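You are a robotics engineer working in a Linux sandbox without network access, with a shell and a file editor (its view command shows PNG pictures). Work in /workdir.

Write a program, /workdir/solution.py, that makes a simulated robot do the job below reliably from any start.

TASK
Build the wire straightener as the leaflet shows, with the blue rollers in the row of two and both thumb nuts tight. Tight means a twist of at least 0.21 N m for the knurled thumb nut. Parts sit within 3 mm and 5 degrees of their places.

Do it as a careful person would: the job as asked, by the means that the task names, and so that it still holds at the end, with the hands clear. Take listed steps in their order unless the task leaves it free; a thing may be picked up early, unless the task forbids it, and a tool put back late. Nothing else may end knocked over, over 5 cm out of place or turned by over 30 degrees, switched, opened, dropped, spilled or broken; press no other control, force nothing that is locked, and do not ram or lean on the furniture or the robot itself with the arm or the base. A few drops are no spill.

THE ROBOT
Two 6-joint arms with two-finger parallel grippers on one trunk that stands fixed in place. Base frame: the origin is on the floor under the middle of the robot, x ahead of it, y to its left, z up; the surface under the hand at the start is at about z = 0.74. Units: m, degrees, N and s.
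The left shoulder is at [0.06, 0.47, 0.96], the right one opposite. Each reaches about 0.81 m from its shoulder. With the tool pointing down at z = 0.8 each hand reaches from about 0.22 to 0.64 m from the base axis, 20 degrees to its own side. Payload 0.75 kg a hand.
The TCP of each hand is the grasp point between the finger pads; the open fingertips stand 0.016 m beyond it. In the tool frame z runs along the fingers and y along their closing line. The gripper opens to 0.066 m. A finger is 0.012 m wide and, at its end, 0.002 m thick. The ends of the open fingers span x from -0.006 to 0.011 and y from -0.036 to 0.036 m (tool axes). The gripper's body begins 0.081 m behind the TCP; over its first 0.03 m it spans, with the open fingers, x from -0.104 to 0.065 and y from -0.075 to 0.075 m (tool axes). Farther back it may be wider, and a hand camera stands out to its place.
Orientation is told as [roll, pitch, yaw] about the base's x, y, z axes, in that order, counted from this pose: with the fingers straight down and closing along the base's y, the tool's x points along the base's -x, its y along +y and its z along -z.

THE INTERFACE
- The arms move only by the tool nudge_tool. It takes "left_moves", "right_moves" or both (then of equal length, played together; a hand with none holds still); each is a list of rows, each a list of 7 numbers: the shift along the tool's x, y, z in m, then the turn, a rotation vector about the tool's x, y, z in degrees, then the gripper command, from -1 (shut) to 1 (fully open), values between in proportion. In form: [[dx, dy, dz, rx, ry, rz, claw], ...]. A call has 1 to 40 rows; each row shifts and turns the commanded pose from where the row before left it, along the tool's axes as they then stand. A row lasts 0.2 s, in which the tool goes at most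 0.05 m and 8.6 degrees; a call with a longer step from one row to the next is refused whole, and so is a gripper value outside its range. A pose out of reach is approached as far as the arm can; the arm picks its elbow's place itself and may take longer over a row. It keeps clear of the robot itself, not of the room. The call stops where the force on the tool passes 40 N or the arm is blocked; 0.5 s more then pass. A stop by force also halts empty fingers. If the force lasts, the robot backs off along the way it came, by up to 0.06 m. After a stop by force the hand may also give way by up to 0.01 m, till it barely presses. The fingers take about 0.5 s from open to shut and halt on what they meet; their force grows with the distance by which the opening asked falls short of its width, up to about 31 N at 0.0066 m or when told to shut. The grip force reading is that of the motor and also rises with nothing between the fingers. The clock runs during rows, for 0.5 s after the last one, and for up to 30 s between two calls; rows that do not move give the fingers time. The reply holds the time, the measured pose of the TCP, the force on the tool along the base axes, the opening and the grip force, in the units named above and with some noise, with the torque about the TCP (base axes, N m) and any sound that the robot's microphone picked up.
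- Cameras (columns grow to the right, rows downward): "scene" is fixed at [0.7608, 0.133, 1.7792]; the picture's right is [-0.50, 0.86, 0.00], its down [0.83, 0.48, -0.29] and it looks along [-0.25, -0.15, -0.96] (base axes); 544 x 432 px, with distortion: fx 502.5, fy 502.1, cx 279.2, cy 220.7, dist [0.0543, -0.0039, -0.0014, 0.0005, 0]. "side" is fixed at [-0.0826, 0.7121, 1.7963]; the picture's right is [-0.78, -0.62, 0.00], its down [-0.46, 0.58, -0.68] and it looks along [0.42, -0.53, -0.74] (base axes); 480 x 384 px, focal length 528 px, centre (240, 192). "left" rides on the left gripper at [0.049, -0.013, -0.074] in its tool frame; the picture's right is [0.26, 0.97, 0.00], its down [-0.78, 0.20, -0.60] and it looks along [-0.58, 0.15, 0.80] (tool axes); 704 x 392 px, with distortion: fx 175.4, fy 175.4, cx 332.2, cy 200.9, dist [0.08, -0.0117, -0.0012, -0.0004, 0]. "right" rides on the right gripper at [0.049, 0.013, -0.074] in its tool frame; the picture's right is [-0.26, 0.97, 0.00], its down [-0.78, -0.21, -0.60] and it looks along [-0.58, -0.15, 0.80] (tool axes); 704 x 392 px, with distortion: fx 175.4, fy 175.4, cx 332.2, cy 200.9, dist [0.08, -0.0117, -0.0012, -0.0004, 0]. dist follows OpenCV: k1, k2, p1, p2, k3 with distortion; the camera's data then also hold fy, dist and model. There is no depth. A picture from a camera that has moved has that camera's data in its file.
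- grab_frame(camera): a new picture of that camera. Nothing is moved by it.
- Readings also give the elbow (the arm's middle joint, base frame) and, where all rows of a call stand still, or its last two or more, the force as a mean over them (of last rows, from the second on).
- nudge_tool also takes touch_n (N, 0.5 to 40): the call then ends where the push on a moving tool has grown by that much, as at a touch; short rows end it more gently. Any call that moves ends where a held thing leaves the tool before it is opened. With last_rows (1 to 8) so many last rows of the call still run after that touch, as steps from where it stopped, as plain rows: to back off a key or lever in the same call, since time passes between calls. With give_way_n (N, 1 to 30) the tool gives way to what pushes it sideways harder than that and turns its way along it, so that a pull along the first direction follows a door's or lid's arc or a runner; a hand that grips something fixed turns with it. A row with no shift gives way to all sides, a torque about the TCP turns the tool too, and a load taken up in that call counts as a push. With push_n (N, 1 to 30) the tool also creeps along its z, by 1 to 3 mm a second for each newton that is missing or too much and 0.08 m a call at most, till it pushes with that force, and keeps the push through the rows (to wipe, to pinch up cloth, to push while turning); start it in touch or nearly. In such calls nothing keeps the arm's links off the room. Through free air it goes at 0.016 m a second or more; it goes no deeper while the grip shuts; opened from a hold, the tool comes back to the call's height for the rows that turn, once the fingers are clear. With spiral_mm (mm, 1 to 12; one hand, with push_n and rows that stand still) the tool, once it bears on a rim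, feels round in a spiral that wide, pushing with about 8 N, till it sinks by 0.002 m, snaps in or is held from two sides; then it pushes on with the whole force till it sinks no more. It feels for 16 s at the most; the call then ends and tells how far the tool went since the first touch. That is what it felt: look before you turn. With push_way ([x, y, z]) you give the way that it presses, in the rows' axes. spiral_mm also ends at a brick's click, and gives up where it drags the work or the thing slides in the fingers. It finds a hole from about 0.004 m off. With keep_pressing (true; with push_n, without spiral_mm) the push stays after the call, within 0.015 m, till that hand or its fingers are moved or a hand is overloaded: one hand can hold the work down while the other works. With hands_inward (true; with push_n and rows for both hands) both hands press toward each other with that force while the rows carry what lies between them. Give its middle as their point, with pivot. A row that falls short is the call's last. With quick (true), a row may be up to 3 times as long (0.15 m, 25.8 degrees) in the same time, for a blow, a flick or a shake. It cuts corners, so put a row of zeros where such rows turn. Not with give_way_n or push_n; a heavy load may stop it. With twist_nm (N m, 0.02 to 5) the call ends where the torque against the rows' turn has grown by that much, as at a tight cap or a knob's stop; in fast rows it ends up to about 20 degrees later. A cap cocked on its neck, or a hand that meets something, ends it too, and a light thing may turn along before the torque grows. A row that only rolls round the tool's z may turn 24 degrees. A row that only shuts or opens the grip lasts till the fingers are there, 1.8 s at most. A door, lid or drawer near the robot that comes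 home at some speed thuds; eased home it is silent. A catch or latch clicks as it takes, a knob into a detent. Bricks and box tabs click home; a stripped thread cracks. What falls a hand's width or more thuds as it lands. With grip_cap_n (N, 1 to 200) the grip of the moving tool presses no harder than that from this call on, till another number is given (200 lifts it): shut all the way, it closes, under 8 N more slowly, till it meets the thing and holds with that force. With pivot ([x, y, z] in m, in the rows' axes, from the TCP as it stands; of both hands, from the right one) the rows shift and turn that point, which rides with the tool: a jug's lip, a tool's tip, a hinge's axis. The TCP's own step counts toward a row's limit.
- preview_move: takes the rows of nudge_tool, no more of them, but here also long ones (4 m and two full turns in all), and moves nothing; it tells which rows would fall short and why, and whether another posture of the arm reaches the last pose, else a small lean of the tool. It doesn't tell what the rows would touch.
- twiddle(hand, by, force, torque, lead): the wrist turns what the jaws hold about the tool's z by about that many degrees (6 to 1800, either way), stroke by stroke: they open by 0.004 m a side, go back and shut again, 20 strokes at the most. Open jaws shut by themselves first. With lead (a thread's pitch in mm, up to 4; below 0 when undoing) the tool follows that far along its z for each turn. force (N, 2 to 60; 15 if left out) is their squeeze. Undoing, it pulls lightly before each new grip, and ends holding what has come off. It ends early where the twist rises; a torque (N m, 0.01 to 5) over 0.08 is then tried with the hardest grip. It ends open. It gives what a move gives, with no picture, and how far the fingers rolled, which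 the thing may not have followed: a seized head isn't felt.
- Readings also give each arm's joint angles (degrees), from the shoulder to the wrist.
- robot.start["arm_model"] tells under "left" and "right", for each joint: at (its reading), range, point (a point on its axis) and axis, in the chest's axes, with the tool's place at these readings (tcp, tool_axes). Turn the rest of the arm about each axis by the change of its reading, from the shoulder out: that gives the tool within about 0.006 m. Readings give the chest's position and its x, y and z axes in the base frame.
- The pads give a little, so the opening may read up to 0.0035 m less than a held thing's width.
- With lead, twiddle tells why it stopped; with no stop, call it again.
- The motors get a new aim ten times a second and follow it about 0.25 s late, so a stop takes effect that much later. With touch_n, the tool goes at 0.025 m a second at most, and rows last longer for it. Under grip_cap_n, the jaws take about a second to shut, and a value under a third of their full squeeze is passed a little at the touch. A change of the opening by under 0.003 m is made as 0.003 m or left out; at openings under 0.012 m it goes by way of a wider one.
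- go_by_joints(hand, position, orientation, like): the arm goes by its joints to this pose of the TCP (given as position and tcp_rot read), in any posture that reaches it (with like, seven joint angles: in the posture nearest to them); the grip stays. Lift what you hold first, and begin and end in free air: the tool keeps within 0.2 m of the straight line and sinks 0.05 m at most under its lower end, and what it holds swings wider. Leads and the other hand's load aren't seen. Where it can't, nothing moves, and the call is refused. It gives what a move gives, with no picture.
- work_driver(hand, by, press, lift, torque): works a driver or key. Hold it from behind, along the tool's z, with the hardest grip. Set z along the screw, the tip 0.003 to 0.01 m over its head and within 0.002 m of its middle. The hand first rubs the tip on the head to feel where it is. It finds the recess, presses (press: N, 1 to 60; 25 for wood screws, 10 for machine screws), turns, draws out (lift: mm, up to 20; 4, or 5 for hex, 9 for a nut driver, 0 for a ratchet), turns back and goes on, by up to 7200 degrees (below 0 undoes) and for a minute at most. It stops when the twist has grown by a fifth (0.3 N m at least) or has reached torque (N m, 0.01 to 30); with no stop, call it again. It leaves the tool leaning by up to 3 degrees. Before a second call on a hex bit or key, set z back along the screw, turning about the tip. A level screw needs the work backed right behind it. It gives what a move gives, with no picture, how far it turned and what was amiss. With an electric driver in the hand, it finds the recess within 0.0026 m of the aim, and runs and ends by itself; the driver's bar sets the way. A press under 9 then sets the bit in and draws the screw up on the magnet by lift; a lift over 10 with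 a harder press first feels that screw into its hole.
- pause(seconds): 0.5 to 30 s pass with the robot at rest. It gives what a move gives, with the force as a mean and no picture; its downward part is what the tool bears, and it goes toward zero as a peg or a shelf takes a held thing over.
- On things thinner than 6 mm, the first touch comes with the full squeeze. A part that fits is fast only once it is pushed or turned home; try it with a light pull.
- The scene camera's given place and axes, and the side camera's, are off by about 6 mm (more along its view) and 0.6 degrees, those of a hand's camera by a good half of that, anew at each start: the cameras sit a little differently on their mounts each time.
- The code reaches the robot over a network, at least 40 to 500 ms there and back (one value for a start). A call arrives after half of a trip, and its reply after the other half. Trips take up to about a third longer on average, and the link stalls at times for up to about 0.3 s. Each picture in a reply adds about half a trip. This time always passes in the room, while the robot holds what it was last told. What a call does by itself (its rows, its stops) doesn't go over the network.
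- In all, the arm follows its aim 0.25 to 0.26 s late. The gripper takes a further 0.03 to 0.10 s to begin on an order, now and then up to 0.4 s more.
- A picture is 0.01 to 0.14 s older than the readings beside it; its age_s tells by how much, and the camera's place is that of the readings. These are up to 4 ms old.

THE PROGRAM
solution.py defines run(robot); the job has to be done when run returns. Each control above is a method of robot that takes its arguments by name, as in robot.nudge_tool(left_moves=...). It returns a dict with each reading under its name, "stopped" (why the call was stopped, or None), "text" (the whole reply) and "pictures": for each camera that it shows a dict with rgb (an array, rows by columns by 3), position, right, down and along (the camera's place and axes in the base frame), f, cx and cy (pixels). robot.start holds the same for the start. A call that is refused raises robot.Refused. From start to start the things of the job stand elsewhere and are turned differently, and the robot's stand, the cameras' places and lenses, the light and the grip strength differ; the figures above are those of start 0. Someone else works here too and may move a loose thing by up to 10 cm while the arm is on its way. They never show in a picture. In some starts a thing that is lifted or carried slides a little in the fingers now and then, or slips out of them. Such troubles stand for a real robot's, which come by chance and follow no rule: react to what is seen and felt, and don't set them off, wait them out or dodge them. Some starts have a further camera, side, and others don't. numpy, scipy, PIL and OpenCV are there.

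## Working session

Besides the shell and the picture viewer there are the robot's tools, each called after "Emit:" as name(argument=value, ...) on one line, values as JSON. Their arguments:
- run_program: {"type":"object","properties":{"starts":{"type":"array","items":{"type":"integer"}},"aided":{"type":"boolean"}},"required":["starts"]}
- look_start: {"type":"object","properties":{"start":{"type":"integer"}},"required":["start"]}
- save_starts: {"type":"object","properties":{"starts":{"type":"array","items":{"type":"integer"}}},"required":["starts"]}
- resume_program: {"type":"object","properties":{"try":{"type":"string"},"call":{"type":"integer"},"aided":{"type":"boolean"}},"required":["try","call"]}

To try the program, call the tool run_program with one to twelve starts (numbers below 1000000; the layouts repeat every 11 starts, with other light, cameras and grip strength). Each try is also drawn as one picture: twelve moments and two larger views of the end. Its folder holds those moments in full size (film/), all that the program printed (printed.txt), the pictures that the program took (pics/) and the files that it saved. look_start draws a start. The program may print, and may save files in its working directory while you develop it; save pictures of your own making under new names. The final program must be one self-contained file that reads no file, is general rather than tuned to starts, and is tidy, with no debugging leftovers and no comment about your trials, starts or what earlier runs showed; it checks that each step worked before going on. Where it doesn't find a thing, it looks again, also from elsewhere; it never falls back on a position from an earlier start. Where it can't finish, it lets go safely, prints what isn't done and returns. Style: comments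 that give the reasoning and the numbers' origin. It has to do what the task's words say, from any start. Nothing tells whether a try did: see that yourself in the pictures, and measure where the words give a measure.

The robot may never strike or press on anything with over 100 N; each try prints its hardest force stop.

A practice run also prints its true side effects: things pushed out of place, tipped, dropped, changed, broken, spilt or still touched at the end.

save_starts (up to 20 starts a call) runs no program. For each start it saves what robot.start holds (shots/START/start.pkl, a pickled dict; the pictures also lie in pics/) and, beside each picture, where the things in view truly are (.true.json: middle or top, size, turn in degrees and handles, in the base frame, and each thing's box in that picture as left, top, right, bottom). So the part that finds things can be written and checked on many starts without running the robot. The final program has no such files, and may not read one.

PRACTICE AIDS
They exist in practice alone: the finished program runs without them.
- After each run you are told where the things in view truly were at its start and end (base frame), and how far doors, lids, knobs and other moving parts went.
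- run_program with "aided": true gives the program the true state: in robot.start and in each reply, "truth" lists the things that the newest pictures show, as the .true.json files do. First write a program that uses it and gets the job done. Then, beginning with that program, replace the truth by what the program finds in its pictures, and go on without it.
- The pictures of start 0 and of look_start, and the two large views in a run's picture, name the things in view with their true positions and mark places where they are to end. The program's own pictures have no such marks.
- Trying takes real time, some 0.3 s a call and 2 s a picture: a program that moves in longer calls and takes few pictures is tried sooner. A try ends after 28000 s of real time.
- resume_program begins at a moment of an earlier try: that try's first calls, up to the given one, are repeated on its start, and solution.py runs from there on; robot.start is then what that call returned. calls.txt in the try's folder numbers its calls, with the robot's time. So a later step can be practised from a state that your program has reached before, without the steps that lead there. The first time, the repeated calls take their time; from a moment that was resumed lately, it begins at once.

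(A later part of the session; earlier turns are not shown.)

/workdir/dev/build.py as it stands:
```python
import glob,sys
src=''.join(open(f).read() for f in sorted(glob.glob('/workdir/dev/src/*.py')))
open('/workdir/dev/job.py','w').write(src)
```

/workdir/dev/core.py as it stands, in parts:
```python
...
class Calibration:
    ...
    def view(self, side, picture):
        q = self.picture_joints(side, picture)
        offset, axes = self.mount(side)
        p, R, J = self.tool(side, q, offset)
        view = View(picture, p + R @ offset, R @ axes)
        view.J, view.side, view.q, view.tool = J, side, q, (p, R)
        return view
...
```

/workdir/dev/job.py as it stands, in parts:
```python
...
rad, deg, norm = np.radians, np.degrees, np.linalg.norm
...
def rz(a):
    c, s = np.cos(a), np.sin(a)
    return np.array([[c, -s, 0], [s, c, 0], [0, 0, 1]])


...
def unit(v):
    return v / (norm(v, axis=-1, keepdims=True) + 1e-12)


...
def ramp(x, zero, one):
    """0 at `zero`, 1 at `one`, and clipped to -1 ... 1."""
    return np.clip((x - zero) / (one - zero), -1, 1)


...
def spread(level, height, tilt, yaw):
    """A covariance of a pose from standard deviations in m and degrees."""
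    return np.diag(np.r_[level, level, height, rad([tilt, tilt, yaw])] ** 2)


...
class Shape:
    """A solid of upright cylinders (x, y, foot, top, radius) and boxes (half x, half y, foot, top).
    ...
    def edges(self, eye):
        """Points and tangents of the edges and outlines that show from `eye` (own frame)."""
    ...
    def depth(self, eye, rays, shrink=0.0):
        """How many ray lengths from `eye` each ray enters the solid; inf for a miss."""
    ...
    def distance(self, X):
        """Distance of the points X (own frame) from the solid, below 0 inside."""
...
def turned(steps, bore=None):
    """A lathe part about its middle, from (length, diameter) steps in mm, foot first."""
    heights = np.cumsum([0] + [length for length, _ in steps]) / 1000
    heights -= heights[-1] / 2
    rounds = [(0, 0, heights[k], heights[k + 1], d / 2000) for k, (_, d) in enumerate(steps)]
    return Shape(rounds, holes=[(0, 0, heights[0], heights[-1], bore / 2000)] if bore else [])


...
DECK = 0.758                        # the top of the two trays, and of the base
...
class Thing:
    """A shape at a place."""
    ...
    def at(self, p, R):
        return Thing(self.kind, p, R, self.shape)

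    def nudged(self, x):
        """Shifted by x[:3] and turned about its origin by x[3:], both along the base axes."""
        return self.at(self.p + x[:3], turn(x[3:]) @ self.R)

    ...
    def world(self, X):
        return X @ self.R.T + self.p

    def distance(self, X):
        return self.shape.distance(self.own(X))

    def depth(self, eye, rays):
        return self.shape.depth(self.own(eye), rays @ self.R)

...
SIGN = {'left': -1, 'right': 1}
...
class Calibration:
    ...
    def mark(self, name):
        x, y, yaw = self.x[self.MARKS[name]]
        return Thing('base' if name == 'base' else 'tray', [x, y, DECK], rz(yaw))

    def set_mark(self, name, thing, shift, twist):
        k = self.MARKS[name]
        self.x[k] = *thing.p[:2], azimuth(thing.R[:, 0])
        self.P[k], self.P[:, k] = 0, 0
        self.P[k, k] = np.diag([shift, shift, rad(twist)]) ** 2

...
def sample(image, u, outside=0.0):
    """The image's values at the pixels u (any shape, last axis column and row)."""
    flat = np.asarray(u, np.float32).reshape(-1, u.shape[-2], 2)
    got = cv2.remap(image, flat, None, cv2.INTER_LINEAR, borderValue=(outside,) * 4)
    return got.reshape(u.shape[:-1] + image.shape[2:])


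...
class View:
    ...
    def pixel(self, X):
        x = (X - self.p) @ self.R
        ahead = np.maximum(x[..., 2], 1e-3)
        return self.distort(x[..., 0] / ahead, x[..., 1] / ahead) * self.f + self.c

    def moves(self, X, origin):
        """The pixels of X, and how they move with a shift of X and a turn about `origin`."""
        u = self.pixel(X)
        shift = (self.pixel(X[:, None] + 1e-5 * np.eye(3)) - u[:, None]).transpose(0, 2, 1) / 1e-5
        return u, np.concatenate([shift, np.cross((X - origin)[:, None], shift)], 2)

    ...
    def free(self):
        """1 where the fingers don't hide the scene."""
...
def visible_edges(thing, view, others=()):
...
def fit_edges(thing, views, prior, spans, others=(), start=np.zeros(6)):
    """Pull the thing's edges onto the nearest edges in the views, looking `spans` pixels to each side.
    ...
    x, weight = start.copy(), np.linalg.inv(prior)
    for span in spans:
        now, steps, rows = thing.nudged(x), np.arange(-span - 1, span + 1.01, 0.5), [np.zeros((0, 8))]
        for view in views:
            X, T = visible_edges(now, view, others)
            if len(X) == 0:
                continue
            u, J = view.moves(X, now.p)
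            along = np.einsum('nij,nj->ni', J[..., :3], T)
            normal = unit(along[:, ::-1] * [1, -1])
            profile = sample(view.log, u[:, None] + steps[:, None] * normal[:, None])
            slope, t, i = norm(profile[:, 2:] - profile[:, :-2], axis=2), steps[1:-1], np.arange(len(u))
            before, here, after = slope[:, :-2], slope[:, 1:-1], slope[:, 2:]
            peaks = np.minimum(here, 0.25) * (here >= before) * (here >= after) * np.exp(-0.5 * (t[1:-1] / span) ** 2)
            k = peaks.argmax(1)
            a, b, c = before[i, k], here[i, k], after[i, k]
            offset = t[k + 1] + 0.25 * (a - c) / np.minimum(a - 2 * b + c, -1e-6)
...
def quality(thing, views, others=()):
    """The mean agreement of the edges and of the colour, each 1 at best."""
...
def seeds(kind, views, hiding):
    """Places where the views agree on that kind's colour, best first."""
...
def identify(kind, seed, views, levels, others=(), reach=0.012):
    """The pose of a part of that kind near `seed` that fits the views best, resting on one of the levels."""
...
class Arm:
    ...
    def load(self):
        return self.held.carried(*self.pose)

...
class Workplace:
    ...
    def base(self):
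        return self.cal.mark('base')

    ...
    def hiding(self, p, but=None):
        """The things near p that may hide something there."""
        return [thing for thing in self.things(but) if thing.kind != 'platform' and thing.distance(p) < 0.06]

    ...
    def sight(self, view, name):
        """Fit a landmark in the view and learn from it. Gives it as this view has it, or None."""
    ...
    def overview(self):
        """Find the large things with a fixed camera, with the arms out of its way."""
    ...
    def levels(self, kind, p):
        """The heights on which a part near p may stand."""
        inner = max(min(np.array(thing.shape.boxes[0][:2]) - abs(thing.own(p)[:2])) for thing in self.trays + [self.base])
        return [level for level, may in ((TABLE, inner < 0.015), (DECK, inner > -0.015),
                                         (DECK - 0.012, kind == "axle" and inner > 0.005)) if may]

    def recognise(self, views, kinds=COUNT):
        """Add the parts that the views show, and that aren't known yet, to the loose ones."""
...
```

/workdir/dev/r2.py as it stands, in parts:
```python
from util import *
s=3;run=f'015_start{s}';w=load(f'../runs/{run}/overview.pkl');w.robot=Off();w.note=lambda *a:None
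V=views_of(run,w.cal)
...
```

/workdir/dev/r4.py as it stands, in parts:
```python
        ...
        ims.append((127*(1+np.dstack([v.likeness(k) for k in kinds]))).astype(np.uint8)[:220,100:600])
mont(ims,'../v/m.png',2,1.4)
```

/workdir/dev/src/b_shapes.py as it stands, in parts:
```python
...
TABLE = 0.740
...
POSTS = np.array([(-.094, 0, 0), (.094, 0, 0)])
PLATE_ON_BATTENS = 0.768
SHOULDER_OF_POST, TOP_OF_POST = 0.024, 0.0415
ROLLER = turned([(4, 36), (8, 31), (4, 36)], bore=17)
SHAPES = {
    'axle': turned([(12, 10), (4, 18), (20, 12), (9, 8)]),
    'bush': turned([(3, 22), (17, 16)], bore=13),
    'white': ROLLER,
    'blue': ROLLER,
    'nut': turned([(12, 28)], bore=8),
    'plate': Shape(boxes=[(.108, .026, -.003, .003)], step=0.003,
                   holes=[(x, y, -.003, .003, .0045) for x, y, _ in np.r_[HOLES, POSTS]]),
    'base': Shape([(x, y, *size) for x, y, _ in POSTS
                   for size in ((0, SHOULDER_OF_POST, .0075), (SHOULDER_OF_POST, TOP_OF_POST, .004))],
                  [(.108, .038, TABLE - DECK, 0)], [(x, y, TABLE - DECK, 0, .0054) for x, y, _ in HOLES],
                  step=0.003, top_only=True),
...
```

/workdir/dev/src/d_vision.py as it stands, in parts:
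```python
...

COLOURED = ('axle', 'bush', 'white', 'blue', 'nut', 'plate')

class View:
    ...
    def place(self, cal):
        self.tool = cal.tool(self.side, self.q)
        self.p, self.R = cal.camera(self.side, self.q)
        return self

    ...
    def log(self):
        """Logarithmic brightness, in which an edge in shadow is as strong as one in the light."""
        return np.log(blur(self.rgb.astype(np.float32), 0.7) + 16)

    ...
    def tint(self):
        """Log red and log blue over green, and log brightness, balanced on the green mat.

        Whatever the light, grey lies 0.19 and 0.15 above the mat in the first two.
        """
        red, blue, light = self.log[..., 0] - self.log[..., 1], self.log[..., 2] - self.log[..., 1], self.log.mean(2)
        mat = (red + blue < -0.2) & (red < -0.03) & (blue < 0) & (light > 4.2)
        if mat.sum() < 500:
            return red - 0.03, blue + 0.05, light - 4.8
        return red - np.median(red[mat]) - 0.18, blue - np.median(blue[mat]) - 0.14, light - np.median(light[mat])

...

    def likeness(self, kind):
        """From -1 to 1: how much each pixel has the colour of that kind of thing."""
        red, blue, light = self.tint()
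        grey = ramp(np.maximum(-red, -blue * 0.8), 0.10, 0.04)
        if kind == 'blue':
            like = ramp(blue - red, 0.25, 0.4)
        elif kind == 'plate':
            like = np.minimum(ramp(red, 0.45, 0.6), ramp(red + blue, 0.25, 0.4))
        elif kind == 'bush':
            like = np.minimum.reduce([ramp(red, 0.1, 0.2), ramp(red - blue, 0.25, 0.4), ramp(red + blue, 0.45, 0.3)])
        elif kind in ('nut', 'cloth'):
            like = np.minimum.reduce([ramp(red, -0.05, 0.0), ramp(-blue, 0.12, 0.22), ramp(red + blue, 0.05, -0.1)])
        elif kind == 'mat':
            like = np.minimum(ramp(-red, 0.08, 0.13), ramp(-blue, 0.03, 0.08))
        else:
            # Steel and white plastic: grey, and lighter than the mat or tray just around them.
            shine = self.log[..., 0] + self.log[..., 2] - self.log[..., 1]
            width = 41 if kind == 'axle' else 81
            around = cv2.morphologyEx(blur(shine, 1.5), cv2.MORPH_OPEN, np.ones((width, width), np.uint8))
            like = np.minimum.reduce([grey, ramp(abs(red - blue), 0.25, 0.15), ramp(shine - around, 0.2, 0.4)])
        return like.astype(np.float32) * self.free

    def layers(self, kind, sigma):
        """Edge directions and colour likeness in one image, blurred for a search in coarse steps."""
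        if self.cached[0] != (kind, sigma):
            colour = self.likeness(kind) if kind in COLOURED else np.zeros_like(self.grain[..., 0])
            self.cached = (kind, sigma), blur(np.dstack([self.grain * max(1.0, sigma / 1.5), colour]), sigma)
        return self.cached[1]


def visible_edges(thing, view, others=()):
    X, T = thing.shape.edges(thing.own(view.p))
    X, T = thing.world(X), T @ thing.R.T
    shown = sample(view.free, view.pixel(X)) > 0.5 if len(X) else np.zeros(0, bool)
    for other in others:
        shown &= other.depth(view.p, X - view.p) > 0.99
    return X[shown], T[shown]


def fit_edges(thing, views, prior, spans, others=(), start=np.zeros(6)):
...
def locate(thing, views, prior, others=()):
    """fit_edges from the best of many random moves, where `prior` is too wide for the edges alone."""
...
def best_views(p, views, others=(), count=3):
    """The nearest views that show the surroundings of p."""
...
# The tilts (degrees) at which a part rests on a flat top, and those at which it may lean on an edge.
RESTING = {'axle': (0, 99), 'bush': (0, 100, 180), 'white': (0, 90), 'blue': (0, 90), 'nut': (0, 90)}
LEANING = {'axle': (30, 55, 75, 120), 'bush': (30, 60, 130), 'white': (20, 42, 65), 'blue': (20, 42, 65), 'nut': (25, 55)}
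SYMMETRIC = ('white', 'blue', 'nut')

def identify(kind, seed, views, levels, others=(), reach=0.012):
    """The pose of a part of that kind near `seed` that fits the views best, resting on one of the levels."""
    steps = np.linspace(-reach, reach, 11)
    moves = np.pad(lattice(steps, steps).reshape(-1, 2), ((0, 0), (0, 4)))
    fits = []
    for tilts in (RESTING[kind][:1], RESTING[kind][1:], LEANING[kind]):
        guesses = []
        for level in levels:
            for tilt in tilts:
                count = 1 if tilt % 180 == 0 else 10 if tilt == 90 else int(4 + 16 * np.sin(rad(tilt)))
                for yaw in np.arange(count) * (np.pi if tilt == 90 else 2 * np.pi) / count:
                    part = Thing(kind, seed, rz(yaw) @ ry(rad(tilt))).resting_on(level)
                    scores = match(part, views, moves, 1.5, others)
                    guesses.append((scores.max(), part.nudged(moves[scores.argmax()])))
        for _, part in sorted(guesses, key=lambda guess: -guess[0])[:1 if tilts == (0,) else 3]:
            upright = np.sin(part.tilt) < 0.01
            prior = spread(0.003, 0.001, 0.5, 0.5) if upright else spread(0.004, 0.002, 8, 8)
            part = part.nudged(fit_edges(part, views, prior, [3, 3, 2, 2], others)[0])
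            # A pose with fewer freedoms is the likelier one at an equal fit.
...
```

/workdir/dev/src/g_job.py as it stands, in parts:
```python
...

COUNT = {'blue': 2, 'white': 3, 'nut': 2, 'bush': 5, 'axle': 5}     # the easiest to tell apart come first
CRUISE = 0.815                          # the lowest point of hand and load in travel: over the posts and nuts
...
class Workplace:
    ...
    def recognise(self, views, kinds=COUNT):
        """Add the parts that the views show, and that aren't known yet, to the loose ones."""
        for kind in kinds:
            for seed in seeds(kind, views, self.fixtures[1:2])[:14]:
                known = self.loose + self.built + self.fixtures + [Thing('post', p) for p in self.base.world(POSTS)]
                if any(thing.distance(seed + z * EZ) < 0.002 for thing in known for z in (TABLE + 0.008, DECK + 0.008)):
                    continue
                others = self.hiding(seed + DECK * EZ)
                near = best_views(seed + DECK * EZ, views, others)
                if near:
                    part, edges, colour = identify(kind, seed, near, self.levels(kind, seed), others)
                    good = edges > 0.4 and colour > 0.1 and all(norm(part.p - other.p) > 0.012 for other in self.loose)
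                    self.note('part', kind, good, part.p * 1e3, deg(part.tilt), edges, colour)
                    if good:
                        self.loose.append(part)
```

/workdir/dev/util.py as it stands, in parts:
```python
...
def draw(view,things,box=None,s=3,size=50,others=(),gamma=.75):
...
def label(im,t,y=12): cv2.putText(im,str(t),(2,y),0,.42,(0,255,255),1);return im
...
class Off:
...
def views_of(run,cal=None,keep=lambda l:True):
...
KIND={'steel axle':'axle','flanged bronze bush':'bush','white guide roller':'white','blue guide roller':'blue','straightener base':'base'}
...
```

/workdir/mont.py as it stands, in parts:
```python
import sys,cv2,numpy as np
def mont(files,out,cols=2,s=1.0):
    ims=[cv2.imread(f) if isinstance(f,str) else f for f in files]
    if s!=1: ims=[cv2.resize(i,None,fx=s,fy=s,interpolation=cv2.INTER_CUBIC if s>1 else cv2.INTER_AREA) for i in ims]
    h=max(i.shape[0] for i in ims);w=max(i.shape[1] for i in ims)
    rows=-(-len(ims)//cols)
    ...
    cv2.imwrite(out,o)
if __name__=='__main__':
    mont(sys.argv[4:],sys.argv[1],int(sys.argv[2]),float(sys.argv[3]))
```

View /workdir/v/m.png

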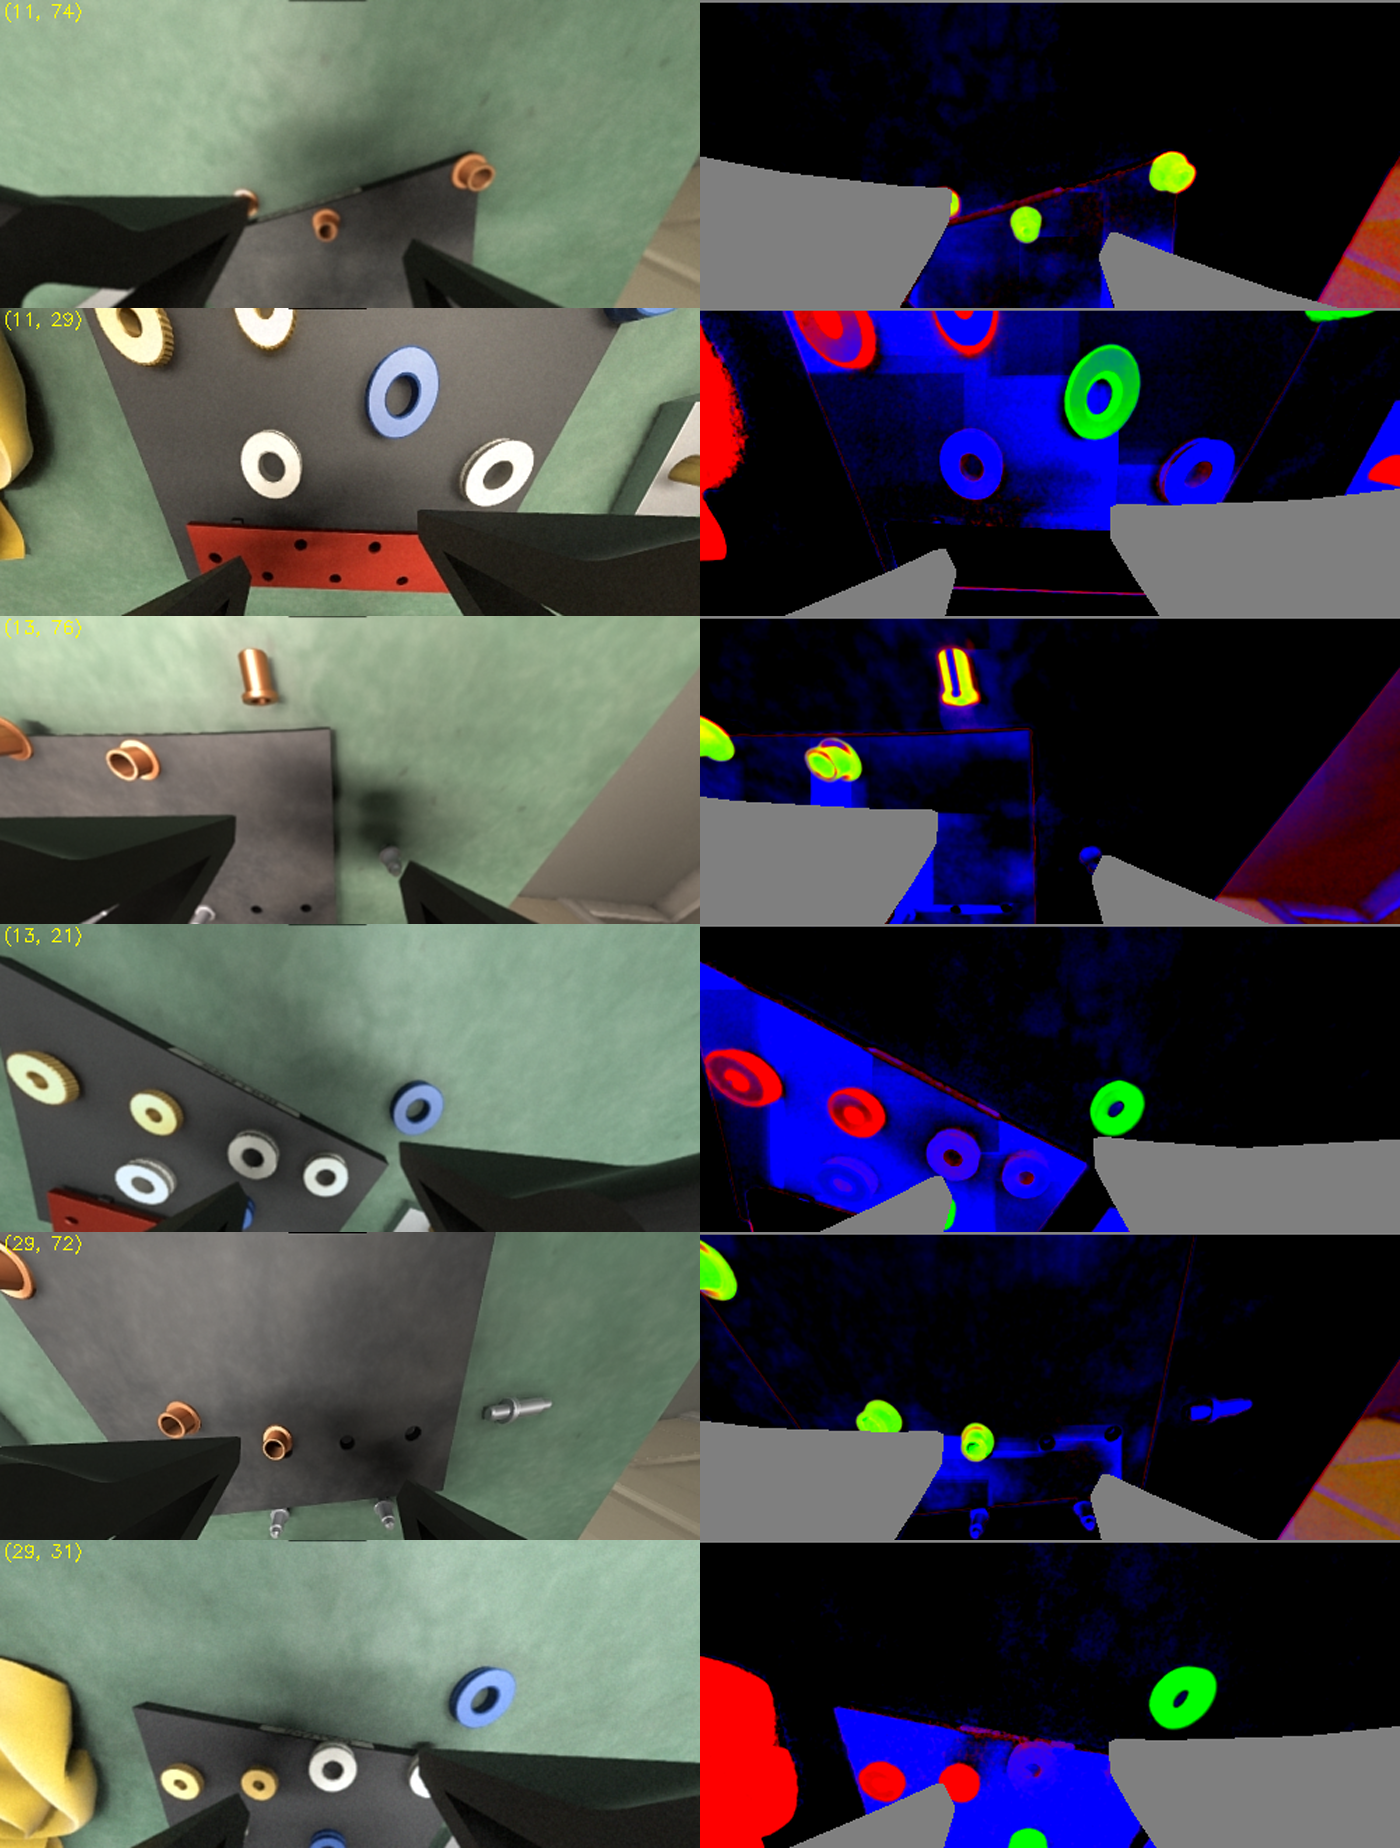

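```bash
cd /workdir/dev; python3 - <<'E'
s=open('src/d_vision.py').read()
a=s.index("    def likeness(self, kind):");b=s.index("    def layers(")
s=s[:a]+'''    def contrast(self):
        """The tint less that of the background: a wide median, which keeps the trays' edges."""
        small = cv2.resize(self.log, None, fx=0.25, fy=0.25, interpolation=cv2.INTER_AREA)
        hidden = cv2.resize(np.float32(self.free), small.shape[1::-1], interpolation=cv2.INTER_AREA) < 0.9
        own, small = (self.log @ TINT, np.clip(small @ TINT * [170, 170, 80] + [128, 128, -210], 0, 255))
        small[hidden] = 255 * (np.indices(hidden.shape).sum(0) % 2)[hidden, None]       # no weight in a median
        around = cv2.resize(np.float32(cv2.medianBlur(np.uint8(small + 0.5), 23)), own.shape[1::-1])
        return np.moveaxis(own - (around - np.float32([128, 128, -210])) / np.float32([170, 170, 80]), 2, 0)

    def likeness(self, kind):
        """From -1 to 1: how much each pixel has the colour of that kind of thing."""
        red, blue, light = self.tint()
        if kind == 'blue':
            tests = [ramp(blue - red, 0.2, 0.35)]
        elif kind == 'plate':
            tests = [ramp(red, 0.45, 0.6), ramp(red + blue, 0.25, 0.4)]
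        elif kind == 'bush':
            tests = [ramp(red, 0.08, 0.16), ramp(red - blue, 0.2, 0.35), ramp(red + blue, 0.45, 0.3)]
        elif kind in ('nut', 'cloth'):
            tests = [ramp(red, -0.07, -0.02), ramp(red, 0.28, 0.2), ramp(-blue, 0.1, 0.2), ramp(red + blue, 0.0, -0.1)]
        elif kind == 'mat':
            tests = [ramp(-red, 0.08, 0.13), ramp(-blue, 0.03, 0.08)]
        else:
            # Steel and white plastic are grey: that stands out on the mat, and their shine does on a tray.
            redder, bluer, lighter = self.contrast()
            tests = [ramp(np.maximum(-red, -blue), 0.14, 0.08), ramp(abs(red - blue), 0.2, 0.12)]
            if kind == 'white':
                tests += [ramp(lighter, 0.15, 0.35), ramp(light, -0.1, 0.1)]
            else:
                tests += [np.maximum(np.minimum(ramp(redder + bluer, 0.12, 0.22), ramp(lighter, -0.7, -0.4)), ramp(lighter, 0.15, 0.35))]
        return np.float32(np.min(tests, 0)) * self.free

'''+s[b:]
s=s.replace("COLOURED = (","TINT = np.float32([[1, 0, 1 / 3], [-1, -1, 1 / 3], [0, 1, 1 / 3]])      # red and blue over green, and brightness\nCOLOURED = (")
s=s.replace("red, blue, light = self.log[..., 0] - self.log[..., 1], self.log[..., 2] - self.log[..., 1], self.log.mean(2)","red, blue, light = np.moveaxis(self.log @ TINT, 2, 0)")
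s=s.replace("""        shown &= other.depth(view.p, X - view.p) > 0.99
    return""","""        shown &= other.depth(view.p, X - view.p) > 0.99
        if thing.kind == 'tray':        # its edges are faint, and easily mistaken for a neighbour's
            shown &= other.distance(X) > 0.012
    return""")
open('src/d_vision.py','w').write(s)
E
cat > r3.py <<'E'
from util import *
def replay(s,trays=True):
    run=f'015_start{s}';w=load(f'../runs/{run}/overview.pkl');w.robot=Off();w.note=lambda *a:None
    V=views_of(run,w.cal);N={v.n:v for v in V};b0=w.base.p
    for n in (5,7,9,11,13): w.sight(N[n],'base')
    shift=np.r_[w.base.p-b0,0,0,0]
    w.fixtures[1:]=[t.nudged(shift) for t in w.fixtures[1:]]
    for side in SIGN: w.cal.set_mark(side,w.cal.mark(side).nudged(shift),.005,1.5)
    p=w.plate.nudged(shift);vs=[N[n].place(w.cal) for n in (43,45)]
    fits=[(locate(q,vs,spread(.005,.003,.5,2)),q) for q in (p,p.at(p.p,p.R@rz(np.pi)))];(x,C,met,n),q=max(fits,key=lambda f:f[0][2])
    w.plate=q.nudged(x);w.loose=[w.plate];w.platefit=[(f[0][2],f[0][3]) for f in fits];w.log=[]
    w.note=lambda *a:w.log.append(a)
    for v in V:
        if v.n in (48,50,52,54,56): w.sight(v,'base')
        elif v.n>13 and trays: w.sight(v,v.side)
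    for v in V: v.place(w.cal)
    T={}
    for v in V:
        for t in v.truth: T[t['name'],tuple(t['centre'])]=t
    T=list(T.values());tb=[t for t in T if 'base' in t['name']][0];w.off=w.base.p-np.r_[tb['centre'][:2],DECK];w.T=[t for t in T if t is not tb]
    return w,V
if __name__=='__main__':
  for s in map(int,sys.argv[1:]):
    w,V=replay(s);t0=time.time();T,off=w.T,w.off
    notes=[];w.note=lambda *a:notes.append(a)
    for side in ('right','left'): w.recognise([v for v in V if v.side==side and not 38<v.n<46])
    print('start',s,'%.0fs'%(time.time()-t0),'nuts',sum(t.kind=='nut' for t in w.loose));used=set()
    for _,kind,good,p,tilt,ed,co in notes:
        k=min(range(len(T)),key=lambda k:norm(T[k]['centre']+off-p/1e3));t=T[k];d=p-(t['centre']+off)*1e3
        ok=KIND[t['name']]==kind and norm(d)<10
        if ok and good: used.add(k)
        if kind=='nut' and good and p[1]<-100 and abs(p[2]-765)<4 and tilt<5 and ed>.55: continue
        bad=ok and (abs(tilt-t['tilt'])>8 and abs(180-tilt-t['tilt'])>8 or kind in('axle','bush') and abs(tilt-t['tilt'])>8)
        if good and (not ok or bad or norm(d)>6 or ed<.5) or not good and ok and k not in used: print('  ',kind,int(good),p if not ok else 'd%.0f'%norm(d),'%.0f/%s e%.2f c%.2f'%(tilt,t['tilt'] if ok else '-',ed,co))
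    m=[(KIND[t['name']],t['centre'],t['tilt']) for k,t in enumerate(T) if k not in used]
    if m: print('   missed',m)
E
cat > r5.py <<'E'
from r3 import *
for s in map(int,sys.argv[1:]):
  for trays in (0,1):
    w,V=replay(s,trays);D=[];E=[]
    for t in w.T:
        if t['tilt']==0:
            th=Thing(KIND[t['name']],t['centre']+w.off);vs=best_views(th.p,[v for v in V if (v.side=='left')==(th.p[1]>0)],w.hiding(th.p))
            if len(vs)<2: continue
            x,C,met,n=locate(th,vs,spread(.003,.003,.3,.3),w.hiding(th.p));D.append(x[:3]*1e3);E.append(met/n)
    D=np.array(D);print(s,trays,'rms',np.sqrt((D**2).mean(0)),'max z',abs(D[:,2]).max().round(1),'mean z',D[:,2].mean().round(1),'met %.2f'%np.mean(E),*((['plate z %.1f'%(w.plate.p[2]*1e3),np.array(w.platefit).ravel().round(),'chi',np.array([l[4] for l in w.log if l[2]>25]).max().round()]) if trays else []))
E
(python3 r5.py 11 1 13 3 26 27 > /tmp/a.txt 2>&1 &  python3 r5.py 6 29 8 9 10 > /tmp/b.txt 2>&1; wait); cat /tmp/a.txt /tmp/b.txt
```

```text
11 0 rms [2.8 0.8 3.3] max z 7.5 mean z -1.2 met 0.52
11 1 rms [1.7 0.6 1.1] max z 2.8 mean z 0.0 met 0.59 plate z 771.7 [514. 657. 626. 657.] chi 10.0
1 0 rms [0.9 1.7 0.8] max z 1.8 mean z 0.5 met 0.59
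1 1 rms [0.5 0.7 1.1] max z 1.9 mean z 0.9 met 0.66 plate z 769.8 [437. 620. 561. 620.] chi 5.0
13 0 rms [1.4 0.7 2. ] max z 4.0 mean z 1.5 met 0.53
13 1 rms [0.6 0.5 0.6] max z 1.0 mean z 0.3 met 0.62 plate z 770.6 [498. 653. 624. 652.] chi 12.0
3 0 rms [2.7 1.  1.8] max z 3.5 mean z 0.1 met 0.54
3 1 rms [2.5 0.7 1.1] max z 3.0 mean z -0.2 met 0.61 plate z 771.3 [476. 613. 584. 615.] chi 9.0
26 0 rms [0.4 0.7 1.9] max z 3.7 mean z 1.7 met 0.66
26 1 rms [0.3 0.5 0.8] max z 1.8 mean z 0.5 met 0.69 plate z 771.4 [489. 639. 593. 639.] chi 5.0
27 0 rms [3.3 0.7 2.4] max z 4.6 mean z 1.3 met 0.61
27 1 rms [3.  0.5 0.7] max z 1.4 mean z 0.2 met 0.68 plate z 772.4 [406. 589. 530. 591.] chi 8.0
6 0 rms [0.3 0.5 1.4] max z 2.5 mean z 1.1 met 0.65
6 1 rms [1.2 0.7 0.8] max z 1.3 mean z 0.7 met 0.67 plate z 768.4 [467. 626. 554. 626.] chi 6.0
29 0 rms [1.4 1.8 1.1] max z 2.5 mean z 0.3 met 0.60
29 1 rms [1.1 0.7 0.5] max z 1.2 mean z -0.2 met 0.67 plate z 766.7 [433. 668. 508. 668.] chi 5.0
8 0 rms [1.1 1.2 1.3] max z 2.0 mean z -0.3 met 0.59
8 1 rms [0.8 0.6 0.8] max z 1.5 mean z 0.7 met 0.65 plate z 771.3 [475. 613. 588. 613.] chi 6.0
9 0 rms [1.2 1.1 1.4] max z 2.3 mean z 0.8 met 0.63
9 1 rms [1.3 0.8 0.6] max z 1.2 mean z 0.4 met 0.64 plate z 772.0 [524. 655. 643. 655.] chi 8.0
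10 0 rms [1.4 1.1 1.5] max z 2.5 mean z 1.3 met 0.65
10 1 rms [0.3 0.5 0.6] max z 1.5 mean z 0.5 met 0.66 plate z 770.4 [460. 592. 572. 596.] chi 30.0
```

```bash
cd /workdir/dev; cat > r6.py <<'E'
from r3 import *
ims=[]
for s in (3,9,10):
    w,V=replay(s);got={}
    for t in w.T:
        k=(KIND[t['name']],t['tilt']>80)
        if k[0] in('blue',): continue
        p=t['centre']+w.off;vs=best_views(p,[v for v in V if (v.side=='left')==(p[1]>0)],w.hiding(p),4)
        if not vs: continue
        th=identify(k[0],p*[1,1,0],vs[:3],w.levels(k[0],p),w.hiding(p),.005)[0]
        for v in vs:
            u=v.pixel(th.world(th.shape.skin));size=np.ptp(u,axis=0).max()
            if v.free[int(np.clip(u[:,1].mean(),0,289)),int(np.clip(u[:,0].mean(),0,703))] and u.min()>3 and u[:,0].max()<700 and size>got.get(k,(0,))[0]: got[k]=(size,v,th)
    sd=seeds('nut',[v for v in V if v.side=='right'],w.fixtures[1:]);sd=[p for p in sd if w.cal.mark('right').distance(p+.757*EZ)<0][0]
    vs=[v for v in V if v.n in (39,41,29,31)];th=identify('nut',sd,vs,[DECK])[0];x=fit_edges(th,vs,spread(.003,.003,.3,.3),[2,2])[0];th=th.nudged(x);print('nut z',th.p*1e3)
    got['nut',0]=(50,vs[-1],th)
    for k,(size,v,th) in sorted(got.items()):
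        z=int(size*.62)+4;th=th.nudged(fit_edges(th,[v],spread(.002,.0005,1,1),[2,2])[0]);ims.append(label(draw(v,[th],s=130/z,size=z),(s,k[0],'%.2f'%quality(th,[v])[0])))
mont(ims,'../v/m.png',6)
E
python3 r6.py
```

```text
nut z [ 473.3 -364.6  767. ]
nut z [ 476.8 -254.6  766.5]
nut z [ 475.3 -366.4  767. ]
```

View /workdir/v/m.png

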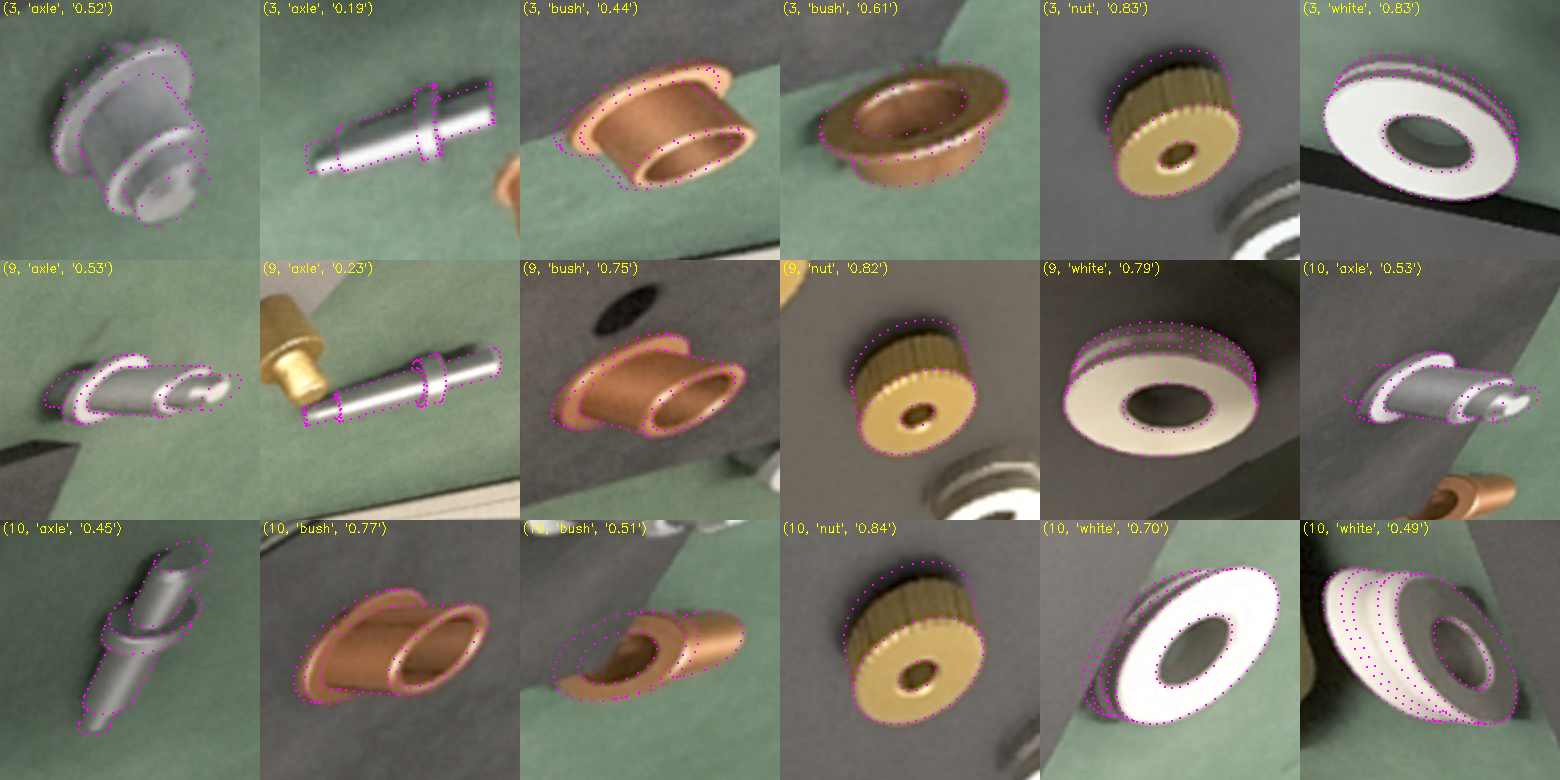

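```bash
cd /workdir/dev; cat > r7.py <<'E'
from r3 import *
def mk(kind,d):
    if kind=='axle': return turned([(d[0],d[1]),(d[2],d[3]),(d[4],d[5]),(45-d[0]-d[2]-d[4]-d[7],d[6]),(d[7],d[8])])
    if kind=='bush': return turned([(d[0],d[1]),(20-d[0],d[2])],bore=d[3])
    if kind=='white': return turned([(d[0],d[1]),(16-2*d[0],d[2]),(d[0],d[1])],bore=d[3])
    if kind=='nut': return turned([(d[0],16),(15-d[0],d[1])],bore=d[2])
    if kind=='plate': return Shape(boxes=[(d[0]/1e3,d[1]/1e3,.003-d[2]/1e3,.003)],step=.003,holes=[(x,y,.003-d[2]/1e3,.003,d[3]/2e3) for x,y,_ in HOLES]+[(x,y,.003-d[2]/1e3,.003,d[4]/2e3) for x,y,_ in POSTS])
    if kind=='base': return Shape([(x,y,*z) for x,y,_ in POSTS for z in ((0,d[0]/1e3,d[1]/2e3),(d[0]/1e3,d[2]/1e3,d[3]/2e3))],[(d[4]/1e3,d[5]/1e3,-.018,0)],[(x,y,-.018,0,d[6]/2e3) for x,y,_ in HOLES],step=.003,top_only=True)
D=dict(axle=[12,10,4,18,20,12,8,2,6],bush=[3,22,16,13],white=[4,36,31,17],nut=[5,28,8],plate=[108,26,6,9,9],base=[24,15,41.5,8,108,38,10.8])
def score(th,v):
    X,T=visible_edges(th,v)
    if len(X)<8: return 0,0
    u,J=v.moves(X,th.p);al=np.einsum('nij,nj->ni',J[...,:3],T);n=unit(al[:,::-1]*[1,-1])
    f=lambda t:np.minimum(norm(sample(v.log,u+(t+.4)*n)-sample(v.log,u+(t-.4)*n),axis=1),.3)
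    return (f(0)-.5*f(1.5)-.5*f(-1.5)).sum(),len(X)
S={k:[] for k in D}
for s in (3,9,10,26,8):
    w,V=replay(s)
    for t in w.T:
        k=KIND[t['name']];k='white' if k=='blue' else k
        p=t['centre']+w.off;vs=best_views(p,[v for v in V if (v.side=='left')==(p[1]>0)],w.hiding(p),3)
        if not vs or k not in sys.argv or t['tilt'] not in (0,99,100,90): continue
        th=Thing(k,p) if t['tilt']==0 else identify(k,p*[1,1,0],vs,[TABLE],w.hiding(p),.005)[0]
        th=th.nudged(locate(th,vs,spread(.003,.001,.3,.3))[0]);S[k]+=[(th,v) for v in vs[:2]]
    if 'nut' in sys.argv:
      for sd in [p for p in seeds('nut',[v for v in V if v.side=='right'],w.fixtures[1:]) if w.cal.mark('right').distance(p+.757*EZ)<0][:2]:
        vs=[v for v in V if v.n in (39,41,29,31)];th=Thing('nut',sd+.7655*EZ,shape=mk('nut',D['nut']));th=th.nudged(locate(th,vs,spread(.004,.002,.3,.3))[0]);print('nut',th.p[2]*1e3,end=' ');S['nut']+=[(th,v) for v in vs]
    if 'plate' in sys.argv:
        vs=[v for v in V if v.n in (43,45,27,29)];th=w.plate.nudged(locate(w.plate,vs,spread(.004,.003,.3,.5))[0]);print('plate',th.p[2]*1e3,w.cal.mark('right').own(th.p)*1e3);S['plate']+=[(th,v) for v in vs[:3]]
    if 'base' in sys.argv: S['base']+=[(w.base,v) for v in V if v.n in (5,9,13,50,54)]
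    keep={id(v) for L in S.values() for _,v in L}
    for v in V: v.cached=(None,None)
for k in sys.argv[1:]:
    d=np.array(D[k],float);L=S[k]
    for rnd in range(2):
        sh=mk(k,d);L=[(Thing(k,t.p,t.R,sh),v) for t,v in L];L=[(t.nudged(fit_edges(t,[v],spread(.001,.0007,.5,.5),[2,1.5])[0]),v) for t,v in L]
        for i in range(len(d)):
            r=[]
            for e in np.arange(-1.5,1.51,.25):
                dd=d.copy();dd[i]+=e
                if dd.min()<.4: continue
                sh=mk(k,dd);a=np.sum([score(Thing(k,t.p,t.R,sh),v) for t,v in L],0);r.append((a[0]/a[1],e))
            d[i]+=max(r)[1]
        print(k,len(L),d.tolist(),'%.4f'%max(r)[0])
E
(python3 r7.py axle bush > /tmp/a.txt 2>&1 &  python3 r7.py white nut plate base > /tmp/b.txt 2>&1; wait); cat /tmp/a.txt /tmp/b.txt
```

```text
axle 48 [12.0, 9.75, 4.0, 18.25, 20.25, 12.0, 7.5, 0.5, 4.75] 0.0724
axle 48 [12.0, 9.75, 4.0, 18.25, 20.0, 12.0, 6.75, 0.5, 4.75] 0.0759
bush 48 [3.0, 22.0, 16.25, 11.75] 0.0776
bush 48 [3.0, 22.0, 16.25, 11.5] 0.0820
nut 765.5527257162606 nut 765.3088465361046 plate 770.3003088813639 [67.2 -0.3 12.3]
nut 764.9402925685755 nut 765.493378147669 plate 770.2150604476559 [67.9 -0.4 12.2]
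nut 765.5834563480515 nut 765.1414214712757 plate 770.3522733734252 [66.5 -0.1 12.4]
nut 765.3792458399208 nut 766.4977288526269 plate 770.6650229754857 [67.2 -0.2 12.7]
nut 765.8156356536073 nut 765.8359675240648 plate 770.2274062325315 [67.2 -0.  12.2]
white 46 [5.5, 36.0, 29.5, 17.25] 0.0642
white 46 [5.75, 36.0, 28.0, 17.25] 0.0721
nut 40 [6.5, 27.75, 8.75] 0.1086
nut 40 [6.5, 27.75, 8.0] 0.1122
plate 15 [108.0, 26.0, 6.75, 10.25, 10.25] 0.1139
plate 15 [108.0, 26.0, 7.0, 10.25, 10.25] 0.1107
base 25 [25.25, 14.75, 41.5, 7.75, 108.0, 38.0, 12.05] 0.1017
base 25 [25.25, 14.75, 41.5, 7.75, 108.0, 38.0, 12.05] 0.1008
```

```bash
cd /workdir/dev; python3 - <<'E'
s=open('src/b_shapes.py').read()
s=s.replace("turned([(4, 36), (8, 31), (4, 36)], bore=17)","turned([(5.5, 36), (5, 30), (5.5, 36)], bore=17)")
s=s.replace("turned([(12, 10), (4, 18), (20, 12), (9, 8)])","turned([(12, 9.8), (4, 18), (20, 12), (9, 7.2)])")
s=s.replace("(17, 16)], bore=13)","(17, 16)], bore=12)").replace("turned([(12, 28)], bore=8)","turned([(6, 16), (9, 28)], bore=8.5)")
s=s.replace("-.003, .003, .0045)","-.003, .003, .005)").replace("0, .0054)","0, .006)").replace("PLATE_ON_BATTENS = 0.768","PLATE_ON_BATTENS = 0.7703").replace("= 0.024, 0.0415","= 0.0245, 0.0415")
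open('src/b_shapes.py','w').write(s)
s=open('src/d_vision.py').read()
s=s.replace("'nut': (0, 90)}","'nut': (0, 90, 180)}").replace("'nut': (25, 55)}","'nut': (25, 55, 135)}").replace("SYMMETRIC = ('white', 'blue', 'nut')","SYMMETRIC = ('white', 'blue')")
s=s.replace("else 10 if tilt == 90 else int(4 + 16 * np.sin(rad(tilt)))\n                for yaw in np.arange(count) * (np.pi if tilt == 90 else 2 * np.pi) / count:","else int(4 + 16 * np.sin(rad(tilt)))\n                for yaw in np.arange(count) * 2 * np.pi / count:")
open('src/d_vision.py','w').write(s)
s=open('src/g_job.py').read()
s=s.replace("COUNT = {'blue': 2, 'white': 3, 'nut': 2, 'bush': 5, 'axle': 5}","COUNT = {'blue': 2, 'bush': 5, 'nut': 2, 'white': 3, 'axle': 5}")
s=s.replace("""                if any(thing.distance(seed + z * EZ) < 0.002 for thing in known for z in (TABLE + 0.008, DECK + 0.008)):
                    continue
""","""                if self.fixtures[1].own(seed + TABLE * EZ)[0] > -0.012 or abs(seed[1]) > 0.56 or any(
                        thing.distance(seed + z * EZ) < 0.003 for thing in known for z in (TABLE + 0.008, DECK + 0.008)):
                    continue
""")
open('src/g_job.py','w').write(s)
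E
cat > par.sh <<'E'
(python3 $1 11 1 13 3 26 27 > /tmp/a.txt 2>&1 &  python3 $1 6 29 8 9 10 > /tmp/b.txt 2>&1; wait); cat /tmp/a.txt /tmp/b.txt
E
sh par.sh r3.py
```

```text
start 11 24s nuts 0
   bush 1 d2 16/0 e0.55 c0.63
   white 1 [501.   84.2 753. ] 60/- e0.59 c0.61
   axle 1 d2 1/0 e0.45 c0.90
   axle 1 d3 0/0 e0.44 c0.84
   axle 1 d2 1/0 e0.43 c0.67
   missed [('axle', [0.641, 0.198, 0.762], 0), ('axle', [0.673, 0.157, 0.748], 99)]
start 1 28s nuts 0
   bush 1 [ 480.1 -365.6  767.8] 0/- e0.43 c0.38
   axle 1 d4 100/99 e0.41 c0.58
   blue 1 [ 466.9 -187.7  759.2] 44/- e0.42 c0.50
   axle 0 d1 98/99 e0.39 c0.80
   axle 0 d2 1/0 e0.37 c0.68
   missed [('axle', [0.565, 0.388, 0.762], 0), ('axle', [0.672, 0.297, 0.748], 99), ('axle', [0.417, 0.303, 0.762], 0)]
start 13 31s nuts 0
   bush 0 d1 107/100 e0.33 c0.60
   white 1 [710.1 -43.2 751.6] 43/- e0.49 c0.43
   white 1 [ 702.9 -119.9  758.8] 47/- e0.49 c0.32
   white 1 [696.  -17.7 764.8] 43/- e0.55 c0.36
   bush 1 d1 100/100 e0.41 c0.53
   bush 1 d3 90/100 e0.44 c0.18
   white 1 [694.3 -79.7 764.2] 39/- e0.55 c0.32
   axle 1 [706.8 -57.9 756.2] 61/- e0.41 c0.86
   axle 1 [ 450.8 -147.   774.7] 52/- e0.41 c0.54
   axle 1 d2 1/0 e0.46 c0.80
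   axle 1 d1 0/0 e0.46 c0.88
   missed [('axle', [0.548, 0.326, 0.768], 0), ('axle', [0.463, 0.492, 0.762], 0), ('axle', [0.565, 0.228, 0.768], 0)]
start 3 24s nuts 0
   axle 0 d4 101/99 e0.29 c0.51
   blue 1 [ 403.3 -188.   758.4] 35/- e0.47 c0.73
   bush 1 d3 0/0 e0.48 c0.79
   bush 0 d4 100/100 e0.39 c0.54
   axle 1 d3 0/0 e0.43 c0.76
   axle 1 d4 0/0 e0.50 c0.82
   missed [('axle', [0.641, 0.327, 0.762], 0), ('bush', [0.404, 0.124, 0.75], 100), ('axle', [0.588, 0.073, 0.748], 99), ('axle', [0.643, 0.273, 0.762], 0)]
start 26 22s nuts 0
   missed [('axle', [0.64, 0.432, 0.762], 0), ('axle', [0.602, 0.473, 0.748], 99), ('bush', [0.657, 0.274, 0.75], 100), ('axle', [0.652, 0.19, 0.751], 75), ('axle', [0.417, 0.431, 0.762], 0), ('axle', [0.47, 0.442, 0.762], 0)]
start 27 30s nuts 0
   white 1 [ 724.2 -121.9  754.1] 45/- e0.51 c0.48
   white 1 [605.6  16.  752.8] 49/- e0.53 c0.22
   white 0 d4 1/180 e0.81 c0.07
   bush 0 d2 100/100 e0.40 c0.74
   bush 1 d3 99/100 e0.50 c0.75
   white 1 [719.  -99.6 758.9] 39/- e0.54 c0.34
   axle 0 d4 101/99 e0.27 c0.81
   axle 0 d2 107/99 e0.11 c0.56
   missed [('axle', [0.438, 0.223, 0.748], 99), ('white', [0.444, -0.362, 0.748], 180), ('axle', [0.713, 0.358, 0.748], 99), ('axle', [0.57, 0.03, 0.748], 99), ('bush', [0.455, 0.101, 0.749], 100), ('axle', [0.693, 0.194, 0.762], 0)]
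start 6 30s nuts 0
   white 1 [694.   -4.1 761.9] 40/- e0.50 c0.32
   axle 0 d0 0/0 e0.35 c0.57
   axle 0 d1 0/0 e0.34 c0.58
   bush 0 d2 100/100 e0.35 c0.70
   axle 1 [ 537.  -141.   763.6] 112/- e0.54 c0.33
   missed [('axle', [0.517, 0.479, 0.768], 0), ('bush', [0.392, 0.306, 0.749], 100), ('axle', [0.575, 0.207, 0.762], 0), ('axle', [0.437, 0.148, 0.762], 0), ('axle', [0.62, 0.206, 0.762], 0), ('axle', [0.644, 0.267, 0.762], 0)]
start 29 30s nuts 0
   bush 1 d3 0/0 e0.50 c0.73
   bush 1 [ 476.4 -363.1  766.9] 0/- e0.44 c0.40
   blue 1 [ 398.9 -185.9  758.1] 34/- e0.41 c0.70
   axle 0 d4 99/99 e0.21 c0.68
   axle 1 d1 1/0 e0.48 c0.81
   axle 1 d2 0/0 e0.49 c0.70
   missed [('axle', [0.386, 0.261, 0.748], 99), ('axle', [0.42, 0.205, 0.762], 0), ('axle', [0.572, 0.427, 0.748], 99)]
start 8 29s nuts 0
   blue 0 d2 88/90 e0.38 c0.96
   bush 0 d3 108/100 e0.38 c0.80
   white 1 [706.8  61.5 752.8] 44/- e0.44 c0.84
   white 1 [ 712.3 -113.6  756.4] 43/- e0.58 c0.41
   white 1 [532.5  22.3 752.8] 55/- e0.46 c0.37
   bush 0 d2 98/100 e0.31 c0.64
   white 1 [709.1 -80.1 761. ] 42/- e0.56 c0.40
   axle 1 d2 0/0 e0.46 c0.77
   axle 0 d3 98/99 e0.08 c0.55
   missed [('bush', [0.404, 0.292, 0.749], 100), ('axle', [0.509, 0.111, 0.762], 0), ('axle', [0.552, 0.425, 0.748], 99), ('blue', [0.532, -0.484, 0.758], 90), ('axle', [0.644, 0.138, 0.762], 0)]
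start 9 34s nuts 0
   white 1 [709.1   8.9 765.6] 37/- e0.54 c0.30
   axle 0 d1 0/0 e0.33 c0.60
   axle 0 d1 1/0 e0.33 c0.60
   white 1 [715.   86.  762.2] 41/- e0.52 c0.45
   white 1 [721.6 112.6 755.7] 47/- e0.57 c0.35
   white 1 [479.4 -30.9 756. ] 77/- e0.49 c0.29
   axle 0 d1 99/99 e0.20 c0.79
   missed [('axle', [0.429, 0.205, 0.762], 0), ('axle', [0.639, 0.49, 0.762], 0), ('axle', [0.636, 0.178, 0.748], 99), ('axle', [0.644, 0.421, 0.762], 0)]
start 10 26s nuts 0
   white 1 d1 89/90 e0.41 c0.48
   bush 0 d3 92/100 e0.27 c0.76
   missed [('axle', [0.575, 0.35, 0.768], 0), ('bush', [0.636, 0.399, 0.749], 100), ('axle', [0.537, 0.395, 0.762], 0), ('axle', [0.672, 0.284, 0.748], 99), ('axle', [0.639, 0.2, 0.762], 0)]
```

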